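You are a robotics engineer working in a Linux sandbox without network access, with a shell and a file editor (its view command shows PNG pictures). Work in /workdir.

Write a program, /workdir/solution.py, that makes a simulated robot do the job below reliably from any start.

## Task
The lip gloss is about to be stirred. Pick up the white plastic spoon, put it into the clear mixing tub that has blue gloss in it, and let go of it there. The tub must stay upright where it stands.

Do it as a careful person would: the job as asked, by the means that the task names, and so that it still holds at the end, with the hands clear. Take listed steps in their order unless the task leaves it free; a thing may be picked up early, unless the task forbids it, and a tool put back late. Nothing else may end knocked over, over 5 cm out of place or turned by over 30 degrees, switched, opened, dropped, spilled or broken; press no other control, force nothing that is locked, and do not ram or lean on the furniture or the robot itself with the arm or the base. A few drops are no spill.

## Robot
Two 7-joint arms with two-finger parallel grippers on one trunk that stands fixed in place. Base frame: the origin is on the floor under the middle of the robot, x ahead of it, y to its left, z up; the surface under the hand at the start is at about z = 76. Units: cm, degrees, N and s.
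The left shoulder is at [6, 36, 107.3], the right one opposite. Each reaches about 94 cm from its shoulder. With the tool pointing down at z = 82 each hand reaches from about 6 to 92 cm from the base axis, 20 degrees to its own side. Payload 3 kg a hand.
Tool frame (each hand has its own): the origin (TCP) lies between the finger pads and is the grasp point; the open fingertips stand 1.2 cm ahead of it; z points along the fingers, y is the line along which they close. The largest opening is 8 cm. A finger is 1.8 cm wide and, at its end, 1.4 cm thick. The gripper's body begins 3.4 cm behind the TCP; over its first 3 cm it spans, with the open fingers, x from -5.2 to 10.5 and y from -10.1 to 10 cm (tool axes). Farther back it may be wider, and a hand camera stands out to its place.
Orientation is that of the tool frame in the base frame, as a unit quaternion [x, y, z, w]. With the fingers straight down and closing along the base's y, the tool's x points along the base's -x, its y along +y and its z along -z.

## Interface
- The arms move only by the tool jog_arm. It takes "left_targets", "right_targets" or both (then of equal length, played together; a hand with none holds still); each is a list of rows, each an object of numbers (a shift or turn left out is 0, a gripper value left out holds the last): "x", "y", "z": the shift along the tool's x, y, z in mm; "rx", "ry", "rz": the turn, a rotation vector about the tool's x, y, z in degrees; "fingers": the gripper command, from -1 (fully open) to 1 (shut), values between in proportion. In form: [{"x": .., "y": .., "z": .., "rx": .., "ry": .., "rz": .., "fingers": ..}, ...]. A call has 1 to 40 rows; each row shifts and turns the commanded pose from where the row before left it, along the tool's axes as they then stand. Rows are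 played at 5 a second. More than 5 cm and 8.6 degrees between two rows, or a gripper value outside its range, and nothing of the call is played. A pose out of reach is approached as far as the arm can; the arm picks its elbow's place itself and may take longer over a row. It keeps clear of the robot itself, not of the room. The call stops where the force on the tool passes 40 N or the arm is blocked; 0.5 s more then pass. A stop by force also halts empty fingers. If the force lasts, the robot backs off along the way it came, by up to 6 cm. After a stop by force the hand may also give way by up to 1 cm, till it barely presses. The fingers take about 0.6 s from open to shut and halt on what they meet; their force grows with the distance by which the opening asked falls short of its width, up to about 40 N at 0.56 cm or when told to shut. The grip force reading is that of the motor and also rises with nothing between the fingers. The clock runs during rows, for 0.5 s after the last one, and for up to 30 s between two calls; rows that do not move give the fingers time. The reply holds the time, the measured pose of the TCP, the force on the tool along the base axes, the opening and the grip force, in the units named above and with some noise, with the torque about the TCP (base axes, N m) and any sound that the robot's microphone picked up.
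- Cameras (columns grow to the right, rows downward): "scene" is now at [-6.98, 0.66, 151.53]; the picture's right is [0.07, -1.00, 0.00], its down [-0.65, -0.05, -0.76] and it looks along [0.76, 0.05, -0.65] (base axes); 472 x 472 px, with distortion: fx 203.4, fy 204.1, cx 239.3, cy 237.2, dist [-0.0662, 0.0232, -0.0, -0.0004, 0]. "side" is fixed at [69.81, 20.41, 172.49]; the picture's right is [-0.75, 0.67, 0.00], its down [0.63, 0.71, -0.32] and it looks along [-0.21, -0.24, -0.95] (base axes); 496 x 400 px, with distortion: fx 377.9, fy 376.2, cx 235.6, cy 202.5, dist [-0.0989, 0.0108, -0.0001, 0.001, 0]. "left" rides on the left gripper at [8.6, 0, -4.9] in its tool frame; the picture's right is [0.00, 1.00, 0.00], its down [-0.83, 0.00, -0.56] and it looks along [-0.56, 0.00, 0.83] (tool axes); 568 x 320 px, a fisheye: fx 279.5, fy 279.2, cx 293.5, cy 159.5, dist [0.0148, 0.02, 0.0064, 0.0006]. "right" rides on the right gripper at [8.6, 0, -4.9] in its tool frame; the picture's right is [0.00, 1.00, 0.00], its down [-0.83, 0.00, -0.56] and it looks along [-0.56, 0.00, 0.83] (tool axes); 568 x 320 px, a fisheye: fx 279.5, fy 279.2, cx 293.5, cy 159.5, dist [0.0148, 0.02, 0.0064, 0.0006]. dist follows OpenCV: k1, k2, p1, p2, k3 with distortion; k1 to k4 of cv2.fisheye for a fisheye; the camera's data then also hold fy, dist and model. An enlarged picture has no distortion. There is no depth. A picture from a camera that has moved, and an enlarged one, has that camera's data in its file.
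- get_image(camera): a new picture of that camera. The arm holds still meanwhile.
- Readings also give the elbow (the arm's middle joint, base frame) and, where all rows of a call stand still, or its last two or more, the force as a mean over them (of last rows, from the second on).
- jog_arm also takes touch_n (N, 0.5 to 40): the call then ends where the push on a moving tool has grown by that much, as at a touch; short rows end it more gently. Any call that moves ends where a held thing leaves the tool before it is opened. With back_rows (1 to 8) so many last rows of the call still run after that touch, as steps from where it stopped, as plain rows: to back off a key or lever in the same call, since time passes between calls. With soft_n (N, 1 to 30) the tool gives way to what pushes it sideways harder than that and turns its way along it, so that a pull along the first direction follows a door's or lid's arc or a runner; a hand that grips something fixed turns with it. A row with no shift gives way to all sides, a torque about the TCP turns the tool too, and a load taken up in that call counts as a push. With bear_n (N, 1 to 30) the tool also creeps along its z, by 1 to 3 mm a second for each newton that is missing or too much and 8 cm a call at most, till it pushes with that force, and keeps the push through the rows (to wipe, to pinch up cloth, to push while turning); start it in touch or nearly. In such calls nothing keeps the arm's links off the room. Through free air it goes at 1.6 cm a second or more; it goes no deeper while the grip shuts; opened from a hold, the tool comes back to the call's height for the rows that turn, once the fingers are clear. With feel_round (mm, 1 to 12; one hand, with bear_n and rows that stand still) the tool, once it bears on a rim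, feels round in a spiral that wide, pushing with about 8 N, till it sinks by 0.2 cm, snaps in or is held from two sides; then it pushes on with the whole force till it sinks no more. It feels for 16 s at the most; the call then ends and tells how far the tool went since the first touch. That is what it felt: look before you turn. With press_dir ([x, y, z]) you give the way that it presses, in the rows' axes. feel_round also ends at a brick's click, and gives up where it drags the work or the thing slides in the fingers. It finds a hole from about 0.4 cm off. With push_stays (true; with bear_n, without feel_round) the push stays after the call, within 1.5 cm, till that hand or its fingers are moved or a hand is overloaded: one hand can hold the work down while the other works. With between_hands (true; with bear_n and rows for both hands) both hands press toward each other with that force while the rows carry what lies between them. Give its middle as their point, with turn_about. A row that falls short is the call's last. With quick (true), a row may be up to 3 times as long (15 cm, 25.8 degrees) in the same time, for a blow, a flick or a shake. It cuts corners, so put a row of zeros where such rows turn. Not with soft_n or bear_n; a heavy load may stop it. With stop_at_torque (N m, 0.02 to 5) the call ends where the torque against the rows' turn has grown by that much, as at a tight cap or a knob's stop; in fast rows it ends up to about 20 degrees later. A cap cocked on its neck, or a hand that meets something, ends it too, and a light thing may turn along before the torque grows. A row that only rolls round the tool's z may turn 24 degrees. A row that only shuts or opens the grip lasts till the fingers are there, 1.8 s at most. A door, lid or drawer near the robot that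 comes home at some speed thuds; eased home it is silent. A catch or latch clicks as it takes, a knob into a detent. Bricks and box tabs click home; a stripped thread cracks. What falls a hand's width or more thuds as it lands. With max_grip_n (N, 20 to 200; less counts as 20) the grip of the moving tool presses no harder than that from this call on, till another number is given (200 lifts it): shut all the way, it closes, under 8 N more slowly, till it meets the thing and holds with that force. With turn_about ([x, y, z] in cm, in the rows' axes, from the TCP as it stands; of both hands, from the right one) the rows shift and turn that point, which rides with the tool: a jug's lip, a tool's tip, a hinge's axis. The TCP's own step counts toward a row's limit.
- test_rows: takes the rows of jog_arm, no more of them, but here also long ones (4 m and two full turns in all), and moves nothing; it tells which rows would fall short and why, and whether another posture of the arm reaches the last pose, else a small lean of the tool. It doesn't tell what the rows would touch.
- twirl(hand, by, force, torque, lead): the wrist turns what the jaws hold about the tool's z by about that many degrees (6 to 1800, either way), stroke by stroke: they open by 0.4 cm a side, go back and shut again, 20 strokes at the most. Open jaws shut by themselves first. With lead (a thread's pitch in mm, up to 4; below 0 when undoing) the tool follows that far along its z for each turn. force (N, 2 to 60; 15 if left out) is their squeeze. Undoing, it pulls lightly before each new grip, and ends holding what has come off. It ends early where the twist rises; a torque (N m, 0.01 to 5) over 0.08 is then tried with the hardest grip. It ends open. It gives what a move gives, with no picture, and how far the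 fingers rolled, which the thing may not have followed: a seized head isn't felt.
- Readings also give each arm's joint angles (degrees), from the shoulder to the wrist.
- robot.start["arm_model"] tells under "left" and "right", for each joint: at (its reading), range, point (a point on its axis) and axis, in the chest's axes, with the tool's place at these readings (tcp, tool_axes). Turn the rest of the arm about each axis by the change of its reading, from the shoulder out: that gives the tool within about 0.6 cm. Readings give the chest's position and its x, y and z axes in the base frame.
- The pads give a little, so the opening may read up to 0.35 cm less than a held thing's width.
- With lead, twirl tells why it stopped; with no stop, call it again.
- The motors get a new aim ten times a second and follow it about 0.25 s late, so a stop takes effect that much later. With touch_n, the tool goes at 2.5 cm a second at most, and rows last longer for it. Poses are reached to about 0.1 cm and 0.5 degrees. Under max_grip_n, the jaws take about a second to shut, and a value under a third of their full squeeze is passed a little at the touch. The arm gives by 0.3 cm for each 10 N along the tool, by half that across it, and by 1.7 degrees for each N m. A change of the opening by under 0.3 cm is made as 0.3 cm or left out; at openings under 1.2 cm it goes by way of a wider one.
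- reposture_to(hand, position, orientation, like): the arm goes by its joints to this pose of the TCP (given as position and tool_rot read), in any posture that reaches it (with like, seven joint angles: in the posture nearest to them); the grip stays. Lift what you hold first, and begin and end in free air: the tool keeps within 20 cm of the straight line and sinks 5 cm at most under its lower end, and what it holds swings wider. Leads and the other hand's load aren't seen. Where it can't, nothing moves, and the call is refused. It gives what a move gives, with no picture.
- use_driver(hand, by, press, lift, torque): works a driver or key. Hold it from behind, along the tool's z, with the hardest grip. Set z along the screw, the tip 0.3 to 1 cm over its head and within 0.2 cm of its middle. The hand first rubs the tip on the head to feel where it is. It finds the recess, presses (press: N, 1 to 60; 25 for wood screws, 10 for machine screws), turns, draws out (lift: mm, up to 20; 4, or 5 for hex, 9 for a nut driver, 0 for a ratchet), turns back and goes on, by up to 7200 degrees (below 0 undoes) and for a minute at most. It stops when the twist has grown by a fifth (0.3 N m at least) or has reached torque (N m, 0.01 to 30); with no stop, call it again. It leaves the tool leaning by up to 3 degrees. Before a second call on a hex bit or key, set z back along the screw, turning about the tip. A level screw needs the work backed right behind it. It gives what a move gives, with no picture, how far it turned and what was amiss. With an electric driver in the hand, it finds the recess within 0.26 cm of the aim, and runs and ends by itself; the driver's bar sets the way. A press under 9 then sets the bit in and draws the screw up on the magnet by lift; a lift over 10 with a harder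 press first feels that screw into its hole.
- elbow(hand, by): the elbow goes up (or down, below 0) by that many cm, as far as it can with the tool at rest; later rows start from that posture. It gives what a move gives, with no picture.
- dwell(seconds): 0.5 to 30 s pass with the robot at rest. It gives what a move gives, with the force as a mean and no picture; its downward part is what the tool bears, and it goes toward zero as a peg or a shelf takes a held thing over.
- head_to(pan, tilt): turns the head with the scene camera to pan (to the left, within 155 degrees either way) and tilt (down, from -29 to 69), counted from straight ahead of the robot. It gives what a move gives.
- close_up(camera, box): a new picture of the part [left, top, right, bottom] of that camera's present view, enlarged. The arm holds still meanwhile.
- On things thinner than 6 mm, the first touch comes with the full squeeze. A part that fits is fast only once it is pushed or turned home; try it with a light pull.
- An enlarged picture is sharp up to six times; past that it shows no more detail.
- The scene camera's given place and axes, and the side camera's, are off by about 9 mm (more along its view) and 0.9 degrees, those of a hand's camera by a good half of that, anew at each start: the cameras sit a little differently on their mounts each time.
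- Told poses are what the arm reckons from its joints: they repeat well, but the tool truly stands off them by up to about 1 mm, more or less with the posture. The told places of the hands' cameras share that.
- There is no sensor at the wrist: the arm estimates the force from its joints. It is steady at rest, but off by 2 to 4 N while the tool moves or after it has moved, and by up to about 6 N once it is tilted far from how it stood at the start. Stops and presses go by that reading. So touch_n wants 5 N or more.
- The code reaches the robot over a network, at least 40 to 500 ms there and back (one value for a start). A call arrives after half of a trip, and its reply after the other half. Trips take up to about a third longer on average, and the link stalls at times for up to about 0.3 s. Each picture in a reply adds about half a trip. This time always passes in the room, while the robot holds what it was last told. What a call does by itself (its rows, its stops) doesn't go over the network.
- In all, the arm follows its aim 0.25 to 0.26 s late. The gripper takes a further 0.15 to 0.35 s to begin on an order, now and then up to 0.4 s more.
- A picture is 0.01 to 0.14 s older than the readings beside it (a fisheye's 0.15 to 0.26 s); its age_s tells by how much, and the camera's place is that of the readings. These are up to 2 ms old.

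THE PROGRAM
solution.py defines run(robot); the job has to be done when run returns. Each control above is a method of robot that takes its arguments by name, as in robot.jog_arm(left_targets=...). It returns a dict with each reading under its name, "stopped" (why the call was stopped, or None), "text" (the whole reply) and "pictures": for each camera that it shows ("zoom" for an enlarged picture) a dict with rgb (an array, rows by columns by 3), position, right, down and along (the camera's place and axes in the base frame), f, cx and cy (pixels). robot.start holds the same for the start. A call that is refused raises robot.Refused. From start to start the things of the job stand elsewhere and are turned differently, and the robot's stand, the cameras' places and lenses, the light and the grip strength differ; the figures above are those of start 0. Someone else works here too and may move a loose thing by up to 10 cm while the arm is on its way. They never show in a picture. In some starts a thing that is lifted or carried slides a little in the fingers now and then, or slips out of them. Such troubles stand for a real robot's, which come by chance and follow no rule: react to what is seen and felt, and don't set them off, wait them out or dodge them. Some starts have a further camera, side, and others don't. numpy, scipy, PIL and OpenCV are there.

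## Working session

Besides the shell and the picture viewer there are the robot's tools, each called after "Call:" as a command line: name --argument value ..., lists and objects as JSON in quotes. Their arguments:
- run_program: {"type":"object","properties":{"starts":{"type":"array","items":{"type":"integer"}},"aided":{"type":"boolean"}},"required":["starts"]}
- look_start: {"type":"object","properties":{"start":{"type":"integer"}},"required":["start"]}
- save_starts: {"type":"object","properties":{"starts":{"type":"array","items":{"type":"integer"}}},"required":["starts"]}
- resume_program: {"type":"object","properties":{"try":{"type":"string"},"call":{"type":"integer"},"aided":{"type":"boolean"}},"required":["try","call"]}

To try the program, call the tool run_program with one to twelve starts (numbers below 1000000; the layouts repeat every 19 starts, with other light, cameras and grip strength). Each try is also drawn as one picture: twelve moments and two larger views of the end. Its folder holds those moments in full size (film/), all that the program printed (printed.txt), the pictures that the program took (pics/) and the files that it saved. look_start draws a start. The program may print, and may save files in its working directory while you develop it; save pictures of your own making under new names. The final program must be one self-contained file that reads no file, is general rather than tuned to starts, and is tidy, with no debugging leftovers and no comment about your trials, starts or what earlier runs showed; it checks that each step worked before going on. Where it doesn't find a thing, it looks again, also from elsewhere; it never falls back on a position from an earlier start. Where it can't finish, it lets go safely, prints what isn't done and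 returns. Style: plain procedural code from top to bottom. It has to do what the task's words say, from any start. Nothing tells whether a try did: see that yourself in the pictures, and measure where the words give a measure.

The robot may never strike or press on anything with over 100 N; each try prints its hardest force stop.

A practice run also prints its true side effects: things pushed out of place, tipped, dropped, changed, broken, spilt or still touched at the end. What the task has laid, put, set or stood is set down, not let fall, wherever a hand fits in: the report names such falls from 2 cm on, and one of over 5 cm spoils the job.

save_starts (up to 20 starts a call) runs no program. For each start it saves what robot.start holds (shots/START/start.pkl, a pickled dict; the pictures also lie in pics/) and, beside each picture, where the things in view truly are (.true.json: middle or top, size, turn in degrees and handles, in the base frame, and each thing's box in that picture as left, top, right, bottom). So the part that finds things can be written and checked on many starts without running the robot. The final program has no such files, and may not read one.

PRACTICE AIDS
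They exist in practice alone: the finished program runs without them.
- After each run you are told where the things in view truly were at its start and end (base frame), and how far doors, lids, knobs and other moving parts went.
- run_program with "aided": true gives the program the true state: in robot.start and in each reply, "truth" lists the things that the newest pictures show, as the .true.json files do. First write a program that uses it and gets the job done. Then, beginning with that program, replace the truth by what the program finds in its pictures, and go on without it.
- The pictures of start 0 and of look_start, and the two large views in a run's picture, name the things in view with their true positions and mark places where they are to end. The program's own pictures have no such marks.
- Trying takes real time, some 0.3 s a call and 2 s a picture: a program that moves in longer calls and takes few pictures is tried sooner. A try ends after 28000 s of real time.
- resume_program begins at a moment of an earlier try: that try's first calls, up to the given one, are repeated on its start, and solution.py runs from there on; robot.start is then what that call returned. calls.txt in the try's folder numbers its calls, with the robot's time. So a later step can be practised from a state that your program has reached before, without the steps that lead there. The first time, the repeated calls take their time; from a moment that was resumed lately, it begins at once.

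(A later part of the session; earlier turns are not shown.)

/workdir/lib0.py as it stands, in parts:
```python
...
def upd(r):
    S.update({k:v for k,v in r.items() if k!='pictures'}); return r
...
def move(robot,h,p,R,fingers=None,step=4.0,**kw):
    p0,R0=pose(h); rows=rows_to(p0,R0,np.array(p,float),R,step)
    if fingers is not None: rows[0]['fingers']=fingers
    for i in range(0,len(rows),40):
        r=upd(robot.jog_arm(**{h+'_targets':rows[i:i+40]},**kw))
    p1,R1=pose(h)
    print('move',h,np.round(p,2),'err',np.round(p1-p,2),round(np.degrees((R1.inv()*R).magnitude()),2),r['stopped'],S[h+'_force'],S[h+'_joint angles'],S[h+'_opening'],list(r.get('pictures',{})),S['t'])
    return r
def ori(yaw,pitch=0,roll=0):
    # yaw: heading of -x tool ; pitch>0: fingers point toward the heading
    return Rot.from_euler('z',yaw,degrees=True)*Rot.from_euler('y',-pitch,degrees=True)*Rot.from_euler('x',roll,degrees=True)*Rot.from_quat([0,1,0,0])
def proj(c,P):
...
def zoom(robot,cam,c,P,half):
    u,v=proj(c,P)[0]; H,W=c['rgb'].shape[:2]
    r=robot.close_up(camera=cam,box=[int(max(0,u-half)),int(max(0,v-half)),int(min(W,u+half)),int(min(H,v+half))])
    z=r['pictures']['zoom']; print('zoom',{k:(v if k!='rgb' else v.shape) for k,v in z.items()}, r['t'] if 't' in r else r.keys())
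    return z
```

View /workdir/v/a.png

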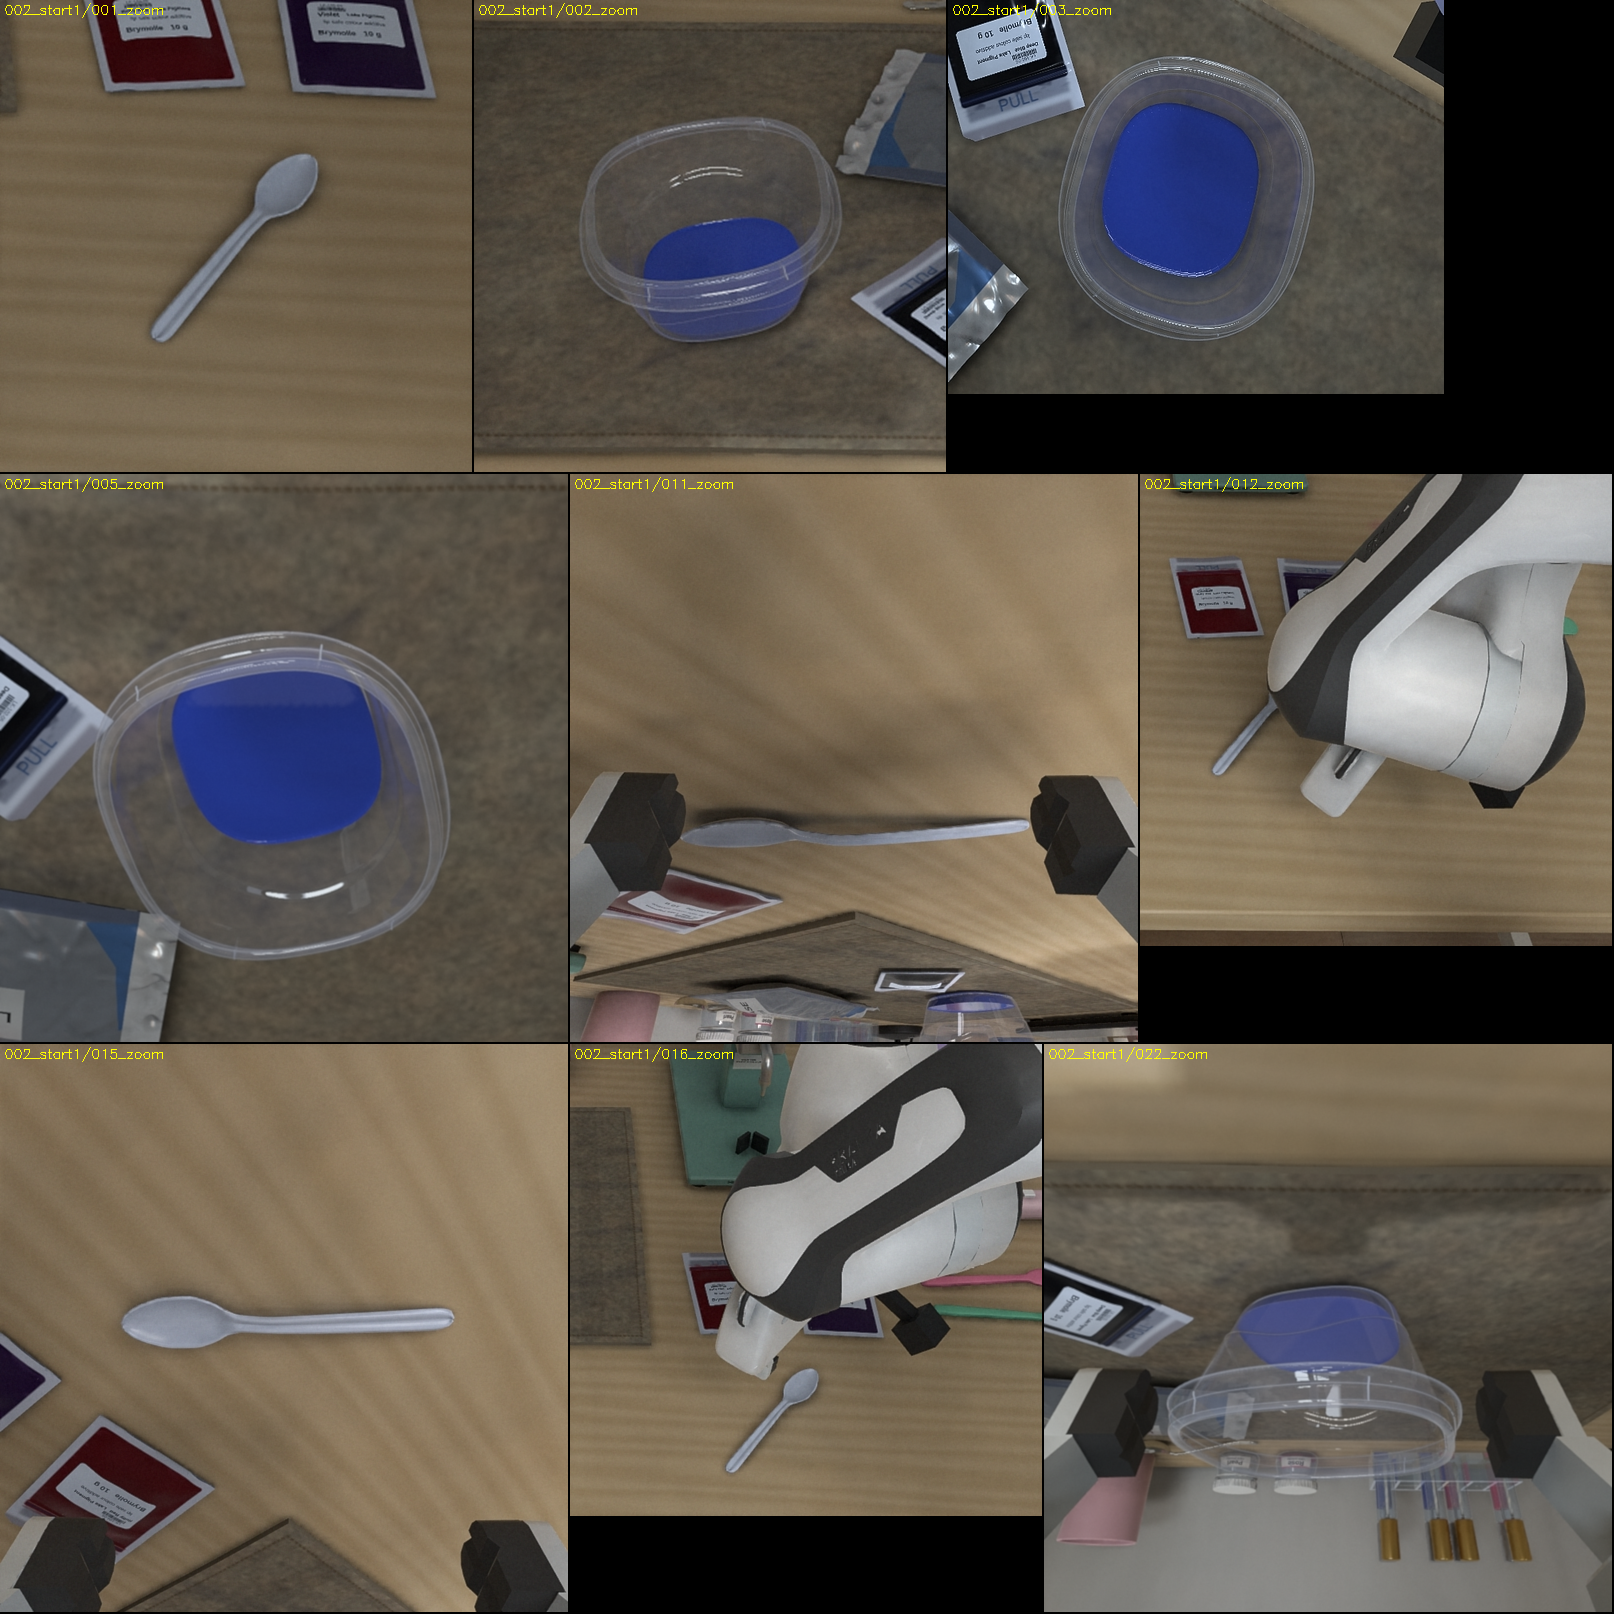

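View /workdir/v/b.png

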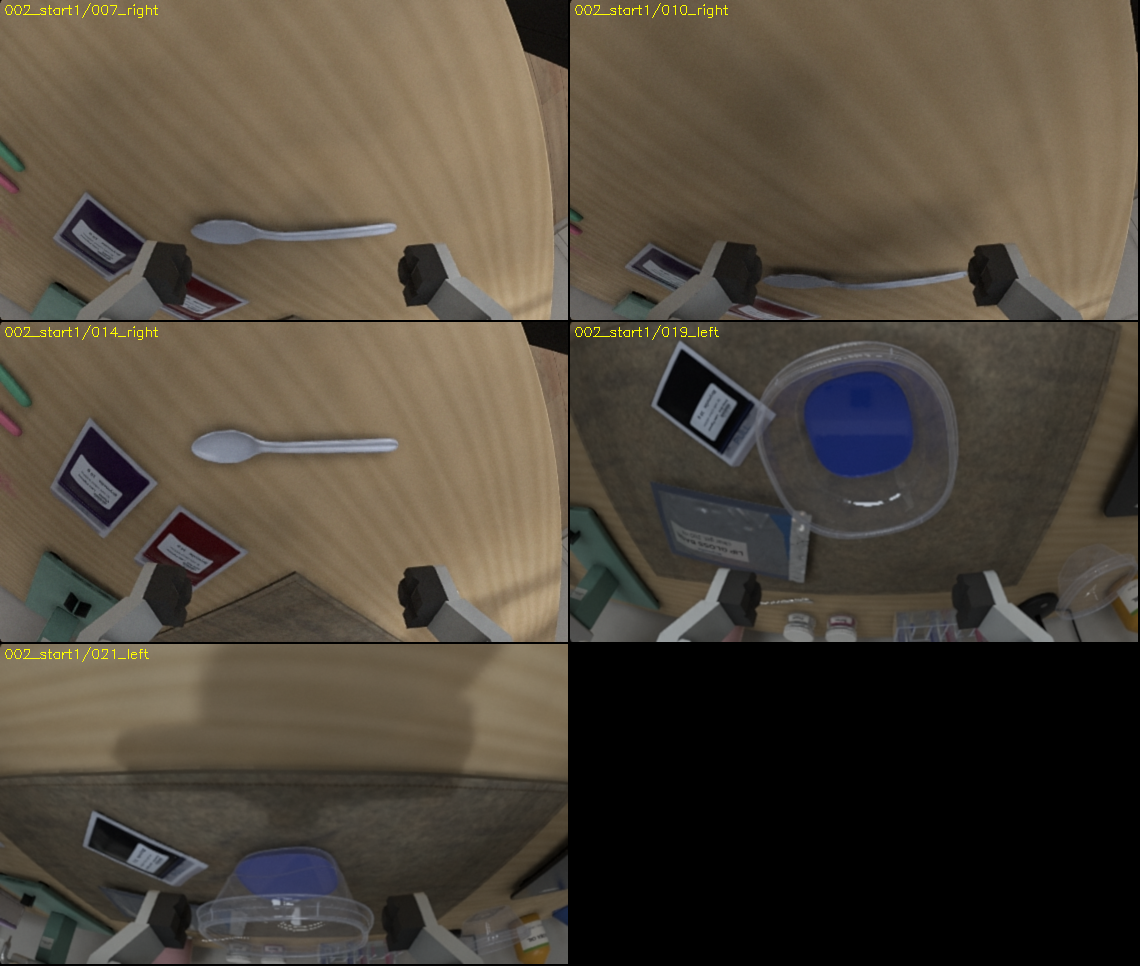

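```bash
cd /workdir; cat > dev.py <<'E'
import json,cv2,numpy as np,pickle,glob
from lib0 import proj
def load(f):
    c=json.load(open(f[:-4]+'.json')); c={k:(np.array(v) if isinstance(v,list) else v) for k,v in c.items()}
    c['rgb']=cv2.imread(f)[...,::-1].copy(); return c
def plane(c,o,a,b,ha,hb,ppc):
    i,j=np.meshgrid(np.arange(-ha*ppc,ha*ppc)/ppc,np.arange(-hb*ppc,hb*ppc)/ppc)
    P=np.array(o)+i[...,None]*np.array(a)+j[...,None]*np.array(b)
    uv=proj(c,P.reshape(-1,3)).reshape(*i.shape,2).astype(np.float32)
    im=cv2.remap(c['rgb'],uv[...,0],uv[...,1],cv2.INTER_CUBIC)[...,::-1].copy()
    g=im.copy()
    for k in range(0,im.shape[1],ppc): g[:,k]=(0,255,255) if k==ha*ppc else (0,0,0) if (k//ppc-ha)%5 else (0,0,255)
    for k in range(0,im.shape[0],ppc): g[k]=(0,255,255) if k==hb*ppc else (0,0,0) if (k//ppc-hb)%5 else (0,0,255)
    return cv2.addWeighted(im,.7,g,.3,0)
def u(d): return np.array([np.cos(np.radians(d)),np.sin(np.radians(d)),0])
E
python3 - <<'E'
from dev import *
P='runs/002_start1/pics/'
sp=[50.1,-20.1,76.4]
a=plane(load(P+'015_zoom.png'),sp,u(-41),u(-131),9,2,80)
b=plane(load(P+'011_zoom.png'),sp,u(-41),[0,0,-1],9,2,80)
c=plane(load(P+'003_zoom.png'),[71,25,77],u(-76),u(-166),9,9,40)
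d=plane(load(P+'003_zoom.png'),[71,25,83.3],u(-76),u(-166),9,9,40)
e=plane(load(P+'019_left.png'),[71,25,77],u(-76),u(-166),9,9,40)
f=plane(load(P+'019_left.png'),[71,25,83.3],u(-76),u(-166),9,9,40)
cv2.imwrite('v/a.png',np.vstack([a,b,np.hstack([c,d])]))
cv2.imwrite('v/b.png',np.hstack([e,f]))
E
cat lib0.py > solution.py; cat >> solution.py <<'E'
def run(robot):
    upd(robot.start)
    move(robot,'left',[48,16,104],ori(0),fingers=0.7)
    move(robot,'right',[48,-22,103],ori(90,56))
    r=robot.get_image(camera='right')
    zoom(robot,'right',r['pictures']['right'],[48,16,109],110)
    zoom(robot,'right',r['pictures']['right'],[48,16,104],35)
    move(robot,'left',[48,16,104],ori(90))
    r=robot.get_image(camera='right')
    zoom(robot,'right',r['pictures']['right'],[48,16,109],110)
    zoom(robot,'right',r['pictures']['right'],[48,16,104],35)
    move(robot,'left',[48,16,104],ori(170))
    r=robot.get_image(camera='right')
    zoom(robot,'right',r['pictures']['right'],[48,16,109],110)
    move(robot,'right',[45,-35,105],ori(0))
    move(robot,'left',[75,25,100],ori(170,-37))
    for x in (82,88,91,93,95,97):
        move(robot,'left',[x,25,95],ori(172,-37))
    r=robot.get_image(camera='left')
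    r=robot.get_image(camera='scene')
    r=robot.get_image(camera='side')
E
```

```text
(no output)
```

View /workdir/v/a.png

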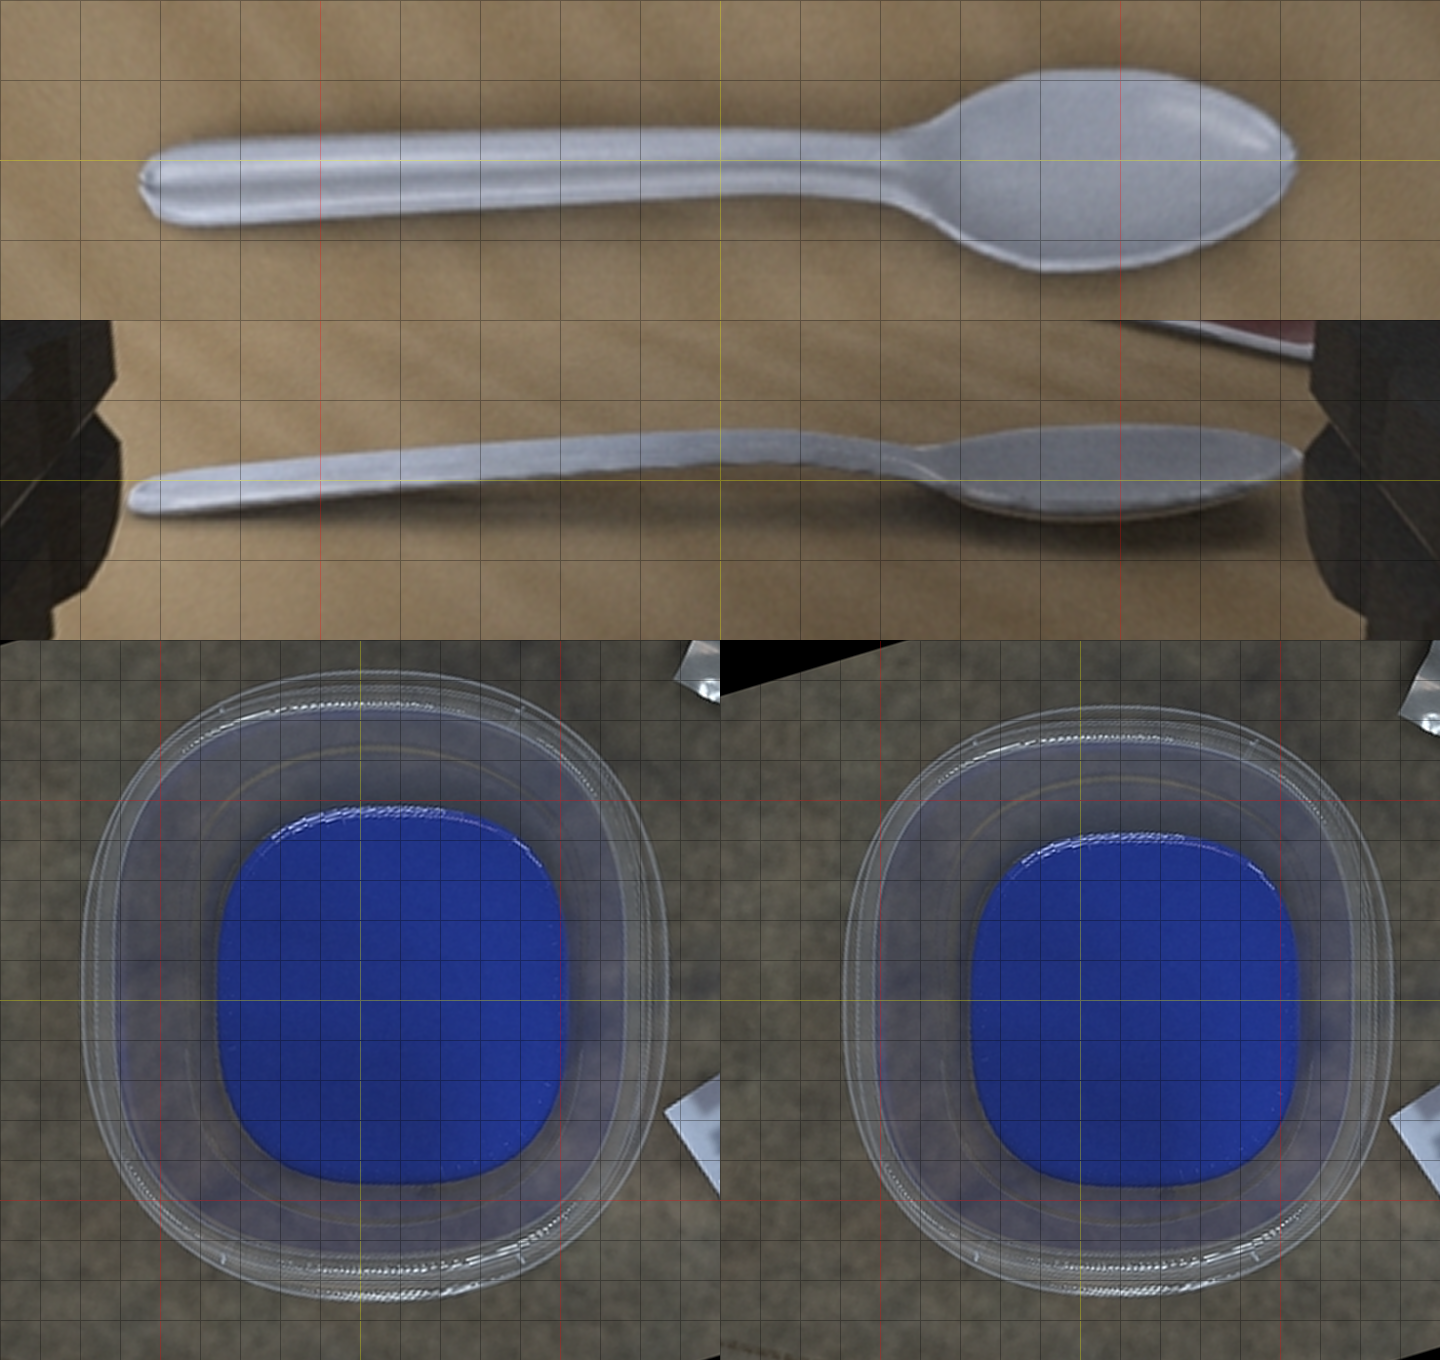

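View /workdir/v/b.png

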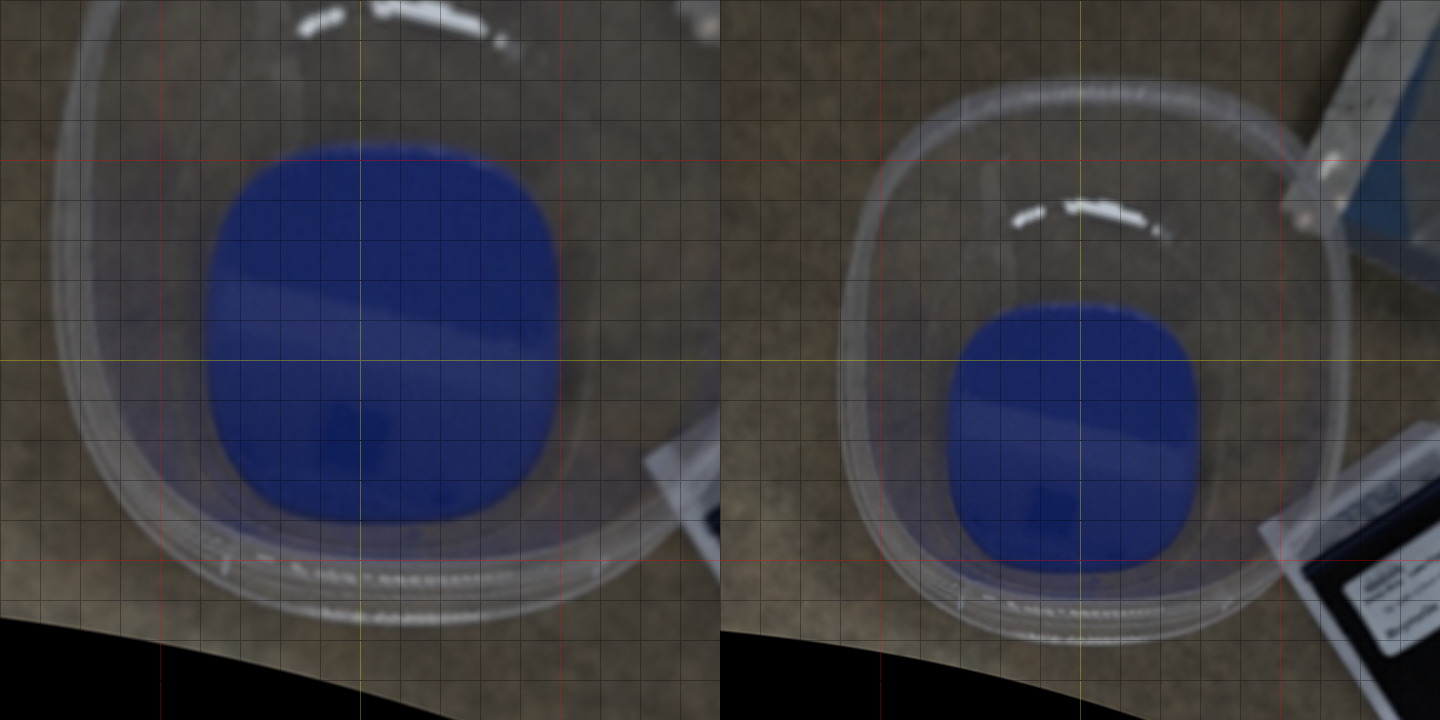

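Call:
run_program --starts '[14]'

```text
start 14: the program ran to its end; ended at 22 s after 23 calls; force stops 0; side effects: none; picture: runs/003_start14/film.png
truly, at the start (base frame, cm): plastic spoon middle [63.3, -35.6, 76.2], turned 82.0 degrees; mixing tub middle [86.0, 10.0, 79.9], turned -76.0 degrees; kitchen scale tare button middle [77.4, 45.5, 77.9], slid to -0.0 (shut 0.0, open 0.2); pigment pouch middle [83.9, -3.9, 76.8], turned -42.0 degrees; blue pouch zip middle [86.7, -0.8, 76.8], turned to -0.0 degrees (shut 0.0, open 70.0)
truly, at the end (base frame, cm): plastic spoon middle [63.3, -35.6, 76.2], turned 82.0 degrees; mixing tub middle [86.0, 10.0, 79.9], turned -76.0 degrees; kitchen scale tare button middle [77.4, 45.5, 77.9], slid to -0.0 (shut 0.0, open 0.2); pigment pouch middle [83.9, -3.9, 76.8], turned -42.0 degrees; blue pouch zip middle [86.7, -0.8, 76.8], turned to -0.0 degrees (shut 0.0, open 70.0)
truly, parts that move: kitchen scale tare button slides from 0 (shut) to 2 (open) mm: -0 at the start, -0 to -0 on the way, -0 at the end; blue pouch zip turns from 0 (shut) to 70 (open) degrees: -0 at the start, -0 to -0 on the way, -0 at the end
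)} dict_keys(['stopped', 'text', '7.58 times; it has an f, cx and cy of its own', 'pictures'])
move left [ 48  16 104] err [-0.01  0.02 -0.01] 0.32 None [-1.3, -0.2, -0.2] [6.8, -12.7, 18.2, 137.0, 4.6, 54.9, 111.9] 1.2 [] 8.3
zoom {'position': array([ 47.99, -30.85,  98.56]), 'right': array([-1.    ,  0.0023,  0.0041]), 'down': array([ 0.0041, -0.0068,  1.    ]), 'along': array([0.0023, 1.    , 0.0068]), 'f': 611.3, 'cx': 282.4, 'cy': 136.2, 'age_s': 0.166, 'rgb': (568, 568, 3)} dict_keys(['stopped', 'text', '2.19 times; it has an f, cx and cy of its own', 'pictures'])
zoom {'position': array([ 48.  , -30.85,  98.56]), 'right': array([-1.    ,  0.0023,  0.0041]), 'down': array([ 0.0041, -0.0068,  1.    ]), 'along': array([0.0023, 1.    , 0.0068]), 'f': 2118.9, 'cx': 279.5, 'cy': 54.2, 'age_s': 0.187, 'rgb': (568, 568, 3)} dict_keys(['stopped', 'text', '7.58 times; it has an f, cx and cy of its own', 'pictures'])
move left [ 48  16 104] err [0.02 0.29 0.02] 23.36 None [-0.2, -0.2, -0.4] [-78.4, -98.8, 62.8, 129.3, 78.9, 116.5, 118.6] 1.2 [] 11.7
zoom {'position': array([ 47.99, -30.89,  98.57]), 'right': array([-1.    ,  0.0023,  0.0041]), 'down': array([ 0.0041, -0.0068,  1.    ]), 'along': array([0.0023, 1.    , 0.0068]), 'f': 611.3, 'cx': 282.4, 'cy': 136.2, 'age_s': 0.19, 'rgb': (568, 568, 3)} dict_keys(['stopped', 'text', '2.19 times; it has an f, cx and cy of its own', 'pictures'])
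move right [ 45 -35 105] err [ 0.01 -0.08  0.09] 0.16 None [2.2, 0.6, 1.0] [0.9, -26.4, 0.4, 148.6, 0.1, 57.8, 1.4] 8.0 [] 15.3
move left [ 75  25 100] err [-25.85  -8.16   3.94] 41.91 None [-0.7, -0.1, -0.2] [-79.4, -98.2, 63.4, 129.2, 80.4, 115.0, 118.9] 1.2 [] 16.1
move left [82 25 95] err [-31.96  -7.87   8.64] 42.21 None [0.7, -1.5, 0.4] [-80.6, -98.7, 63.7, 129.0, 82.1, 114.5, 118.6] 1.2 [] 17.0
move left [88 25 95] err [-36.87  -7.53   8.48] 41.18 None [0.9, -1.1, 1.2] [-81.6, -98.1, 64.4, 128.5, 83.3, 113.2, 118.7] 1.2 [] 17.8
move left [91 25 95] err [-38.19  -6.95   8.1 ] 39.61 None [0.0, -0.7, 0.5] [-84.0, -98.6, 65.1, 127.4, 85.8, 112.3, 118.9] 1.2 [] 18.8
move left [93 25 95] err [-39.11  -6.55   7.91] 38.87 None [-0.7, -0.7, -0.6] [-85.1, -98.0, 65.8, 126.7, 86.9, 111.1, 118.7] 1.2 [] 19.6
move left [95 25 95] err [-40.1   -6.28   7.7 ] 38.5 None [-0.8, -0.8, -0.4] [-86.7, -98.6, 65.9, 125.7, 88.3, 111.0, 118.6] 1.2 [] 20.5
move left [97 25 95] err [-41.16  -5.97   7.54] 37.48 None [0.0, -0.2, -1.1] [-87.5, -98.2, 66.6, 125.1, 89.4, 109.8, 118.9] 1.2 [] 21.3
```

```bash
cd /workdir; cat >> dev.py <<'E'
E
ls runs/003_start14/pics/*.png; python3 - <<'E'
from dev import *
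import glob
Z=sorted(glob.glob('runs/003_start14/pics/*zoom.png'))
a=plane(load(Z[0]),[48,16,110],[1,0,0],[0,0,-1],15,10,25)
b=plane(load(Z[2]),[48,16,110],[1,0,0],[0,0,-1],15,10,25)
c=plane(load(Z[1]),[48,16,105],[1,0,0],[0,0,-1],5,4,75)
d=plane(load(Z[3]),[48,16,105],[1,0,0],[0,0,-1],5,4,75)
cv2.imwrite('v/a.png',np.vstack([np.hstack([a,b]),np.hstack([c,d])]))
E
```

```text
runs/003_start14/pics/000_left.png
runs/003_start14/pics/000_right.png
runs/003_start14/pics/000_scene.png
runs/003_start14/pics/000_side.png
runs/003_start14/pics/003_right.png
runs/003_start14/pics/004_zoom.png
runs/003_start14/pics/005_zoom.png
runs/003_start14/pics/008_right.png
runs/003_start14/pics/009_zoom.png
runs/003_start14/pics/010_zoom.png
runs/003_start14/pics/013_right.png
runs/003_start14/pics/014_zoom.png
runs/003_start14/pics/024_left.png
runs/003_start14/pics/025_scene.png
runs/003_start14/pics/026_side.png
```

View /workdir/v/a.png

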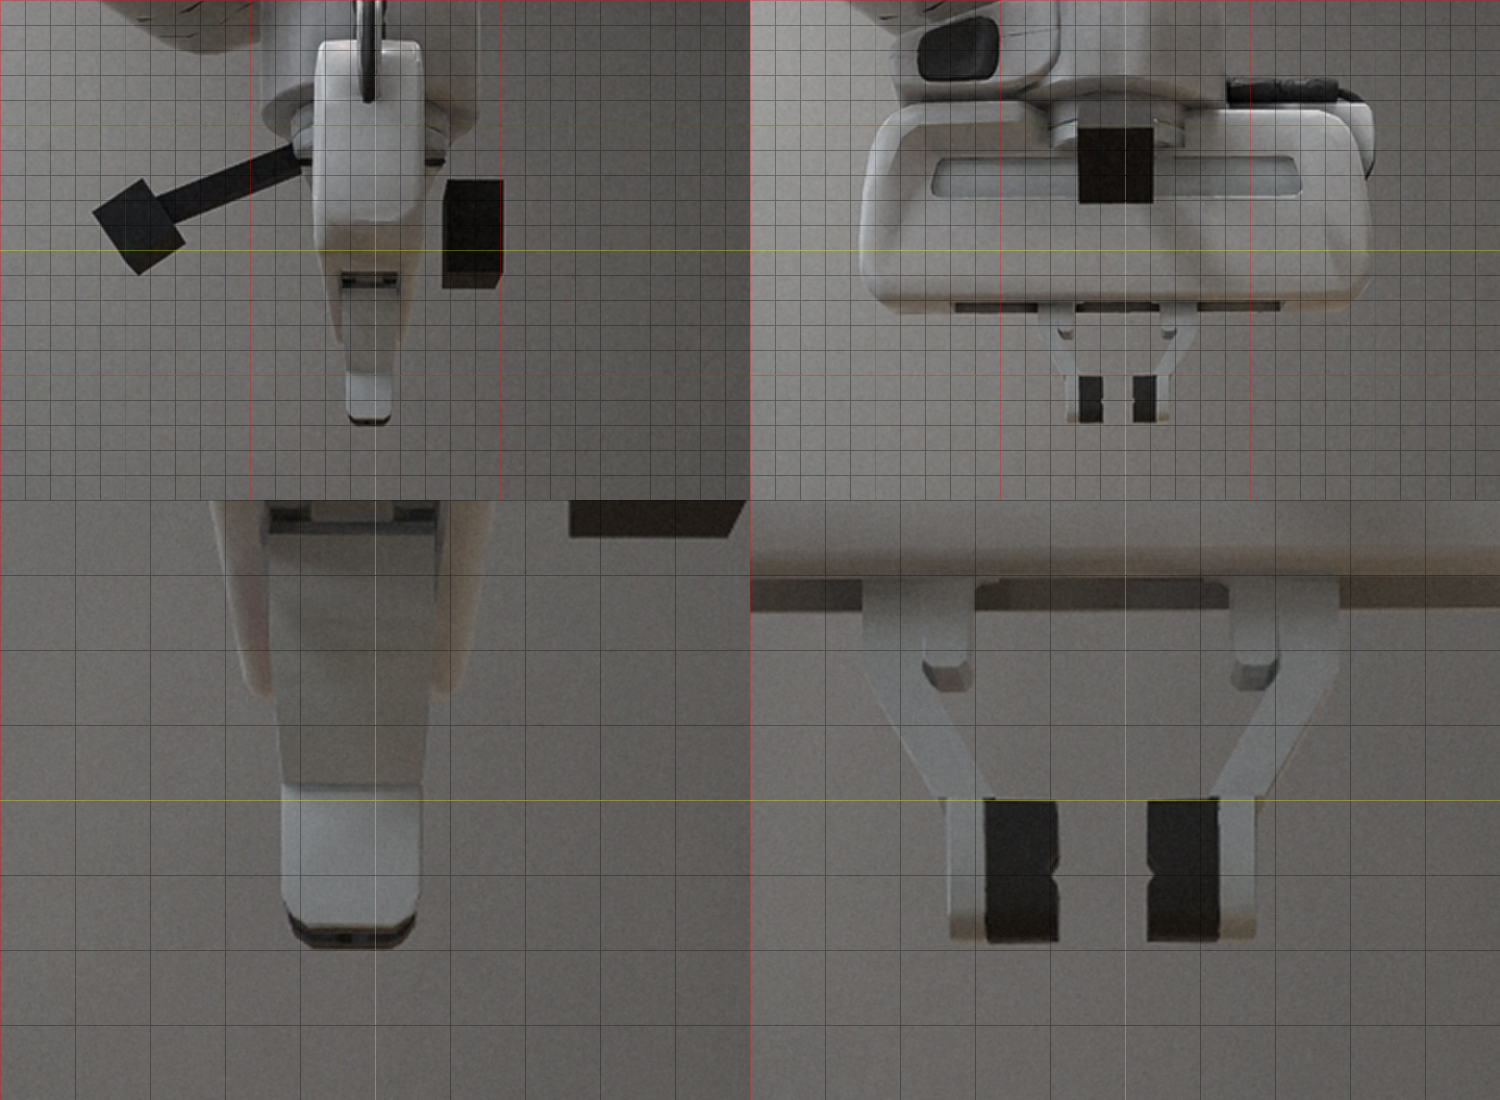

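```bash
cd /workdir; cat > base1.py <<'E'
import numpy as np, cv2
from scipy.spatial.transform import Rotation as Rot
S={}; YAW={'left':0.,'right':0.}
SIDE={'left':1,'right':-1}
def note(r):
    S.update(r); return r
def T(name):
    for t in S.get('truth',[]):
        if t['name']==name: return t
def ori(yaw,tilt=0): return Rot.from_euler('ZY',[yaw,180+tilt],degrees=True)
def u(d): return np.array([np.cos(np.radians(d)),np.sin(np.radians(d)),0])
def near(a,b): return b+(a-b+180)%360-180
def pose(h):
    R=Rot.from_quat(S[h+'_tool_rot']); x,y,z=R.as_matrix().T
    YAW[h]=near(np.degrees(np.arctan2(-y[0],y[1])),YAW[h])
    return np.array(S[h+'_position'],float),YAW[h],np.degrees(np.arctan2(x[2],-z[2])),R
def rows_for(h,way,step=4.):
    p,yaw,tilt,R=pose(h); rows=[]
    for p1,y1,t1 in way:
        p1=np.array(p1,float)
        n=int(max(1,np.ceil(np.linalg.norm(p1-p)/step),np.ceil(np.hypot(y1-yaw,t1-tilt)/8)))
        for k in range(1,n+1):
            R1=ori(yaw+(y1-yaw)*k/n,tilt+(t1-tilt)*k/n)
            rows.append(dict(zip(['x','y','z','rx','ry','rz'],map(float,[*R.inv().apply(p1-p)*10/n,*(R.inv()*R1).as_rotvec(degrees=True)]))))
            R=R1
        p,yaw,tilt=p1,y1,t1
    return rows
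def inhand(h):
    t=T('plastic spoon'); b=T('mixing tub')
    p,yaw,tilt,R=pose(h)
    s='' if not t else f"spoon {t['centre']} y{t['yaw']} t{t['tilt']} tool {np.round(R.inv().apply(np.array(t['centre'])-p),2)}"
    return s+(f" tub {b['centre']} {b['yaw']}" if b else '')
def move(robot,h,way,step=4.,fingers=None,chunk=20,**kw):
    rows=rows_for(h,way,step)
    if fingers is not None: rows[0]['fingers']=fingers
    for i in range(0,len(rows),chunk):
        r=note(robot.jog_arm(**{h+'_targets':rows[i:i+chunk]},**kw)); pose(h)
        if r['stopped']: break
    p,yaw,tilt,R=pose(h); e=way[-1]
    print(f"{S['t']:.1f} {h} {np.round(p,1)} y{yaw:.0f} t{tilt:.0f} err {np.linalg.norm(p-e[0]):.2f} {np.degrees((R.inv()*ori(*e[1:])).magnitude()):.1f} stop={r['stopped']} F{S[h+'_force']} o{S[h+'_opening']} g{S[h+'_gripper_force']} q{np.round(S[h+'_joint angles']).astype(int)} |",inhand(h))
    extra=[l for l in r['text'].split('\n') if not l.startswith(('t:','left_','right_','chest','head','left joints','right joints'))]
    if extra: print('   ',extra)
    return r
def grip(robot,h,w):
    r=note(robot.jog_arm(**{h+'_targets':[{'fingers':1-w/4},{},{}]}))
    print(f"{S['t']:.1f} grip {w} o{S[h+'_opening']} g{S[h+'_gripper_force']} F{S[h+'_force']}",r['stopped'],inhand(h))
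def look(robot,c):
    r=robot.get_image(camera=c); S['truth']=r.get('truth',[]); return r['pictures'][c]
def hdg(h,p): return np.degrees(np.arctan2(p[1]-36*SIDE[h],p[0]-6))
def dist(h,p): return np.hypot(p[1]-36*SIDE[h],p[0]-6)
def park(robot,h): move(robot,h,[([38,42*SIDE[h],112],0,0)])
def pick(robot,h):
    t=T('plastic spoon'); g=np.array(t['centre'])-2.4*u(t['yaw']); yaw=near(t['yaw'],hdg(h,g)-45*SIDE[h])
    move(robot,h,[([*g[:2],96],yaw,0)],fingers=0.2); look(robot,h)
    move(robot,h,[([*g[:2],90],yaw,0)]); look(robot,h)
    t=T('plastic spoon'); g=np.array(t['centre'])-2.4*u(t['yaw']); yaw=near(t['yaw'],hdg(h,g)-45*SIDE[h])
    move(robot,h,[([*g[:2],84],yaw,0)]); look(robot,h)
    t=T('plastic spoon'); g=np.array(t['centre'])-2.4*u(t['yaw']); yaw=near(t['yaw'],hdg(h,g)-45*SIDE[h])
    move(robot,h,[([*g[:2],80],yaw,0),([*g[:2],78.4],yaw,0)],step=2); look(robot,h)
    move(robot,h,[([*g[:2],76.2],yaw,0)],step=.1,chunk=40,touch_n=6)
    p=pose(h)[0]
    move(robot,h,[(p+[0,0,.2],yaw,0)])
    grip(robot,h,0); look(robot,h)
    move(robot,h,[(p+[0,0,4],yaw,0)],step=1); look(robot,h)
    return yaw
def run(robot):
    note(robot.start)
    park(robot,'right'); park(robot,'left')
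    note(robot.head_to(pan=0,tilt=48)); c=look(robot,'scene')
    H,W=c['rgb'].shape[:2]
    for b in ([W*.15,H*.3,W*.55,H*.7],[W*.45,H*.3,W*.85,H*.7]): robot.close_up(camera='scene',box=[int(v) for v in b])
    look(robot,'scene')
    tub=np.array(T('mixing tub')['centre'])
    t=T('plastic spoon'); g=np.array(t['centre'])-2.4*u(t['yaw'])
    if dist('left',g)>78:
        yaw=pick(robot,'right'); p=pose('right')[0]
        q=np.array([tub[0]-26,-2,p[2]])
        move(robot,'right',[(q,0,0)],step=3); look(robot,'right')
        move(robot,'right',[(q-[0,0,3.7],0,0)],step=1)
        grip(robot,'right',3)
        move(robot,'right',[(q+[0,0,15],0,0)]); park(robot,'right'); look(robot,'scene')
    h='left'
    yaw=pick(robot,h); p=pose(h)[0]
    move(robot,h,[([*p[:2],90],yaw,0)],step=3); look(robot,h)
    y1=hdg(h,tub)-180; d=u(y1); tilt=39
    off=ori(y1,tilt).apply([-9.5,0,.65])
    mid=np.array([*(tub+22*d)[:2],92])
    move(robot,h,[(mid,y1,0)],step=3); look(robot,h)
    tip=np.array([*(tub+3.0*d)[:2],77.3])
    move(robot,h,[(tip-off+5*d+[0,0,10],y1,tilt)],step=3); look(robot,h); look(robot,'scene')
    tub=np.array(T('mixing tub')['centre']); tip=np.array([*(tub+3.0*d)[:2],77.3])
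    move(robot,h,[(tip-off+[0,0,9],y1,tilt)],step=2); look(robot,h)
    move(robot,h,[(tip-off+[0,0,3],y1,tilt)],step=1); look(robot,h)
    move(robot,h,[(tip-off,y1,tilt)],step=.5,touch_n=6); look(robot,h)
    if 'side' in robot.start['pictures']: look(robot,'side')
    grip(robot,h,2.6); look(robot,h)
    move(robot,h,[(tip-off+[0,0,6],y1,tilt),(tip-off+5*d+[0,0,12],y1,tilt)],step=2); look(robot,h)
    move(robot,h,[(mid+[0,0,12],y1,0)]); park(robot,h)
    c=look(robot,'scene'); uv=proj(c,tub)[0]
    robot.close_up(camera='scene',box=[int(uv[0]-30),int(uv[1]-30),int(uv[0]+30),int(uv[1]+30)])
E
sed -n '/^def proj/,/^def zoom/p' lib0.py | head -n -1 >> base1.py; cp base1.py solution.py
```

```text
(no output)
```

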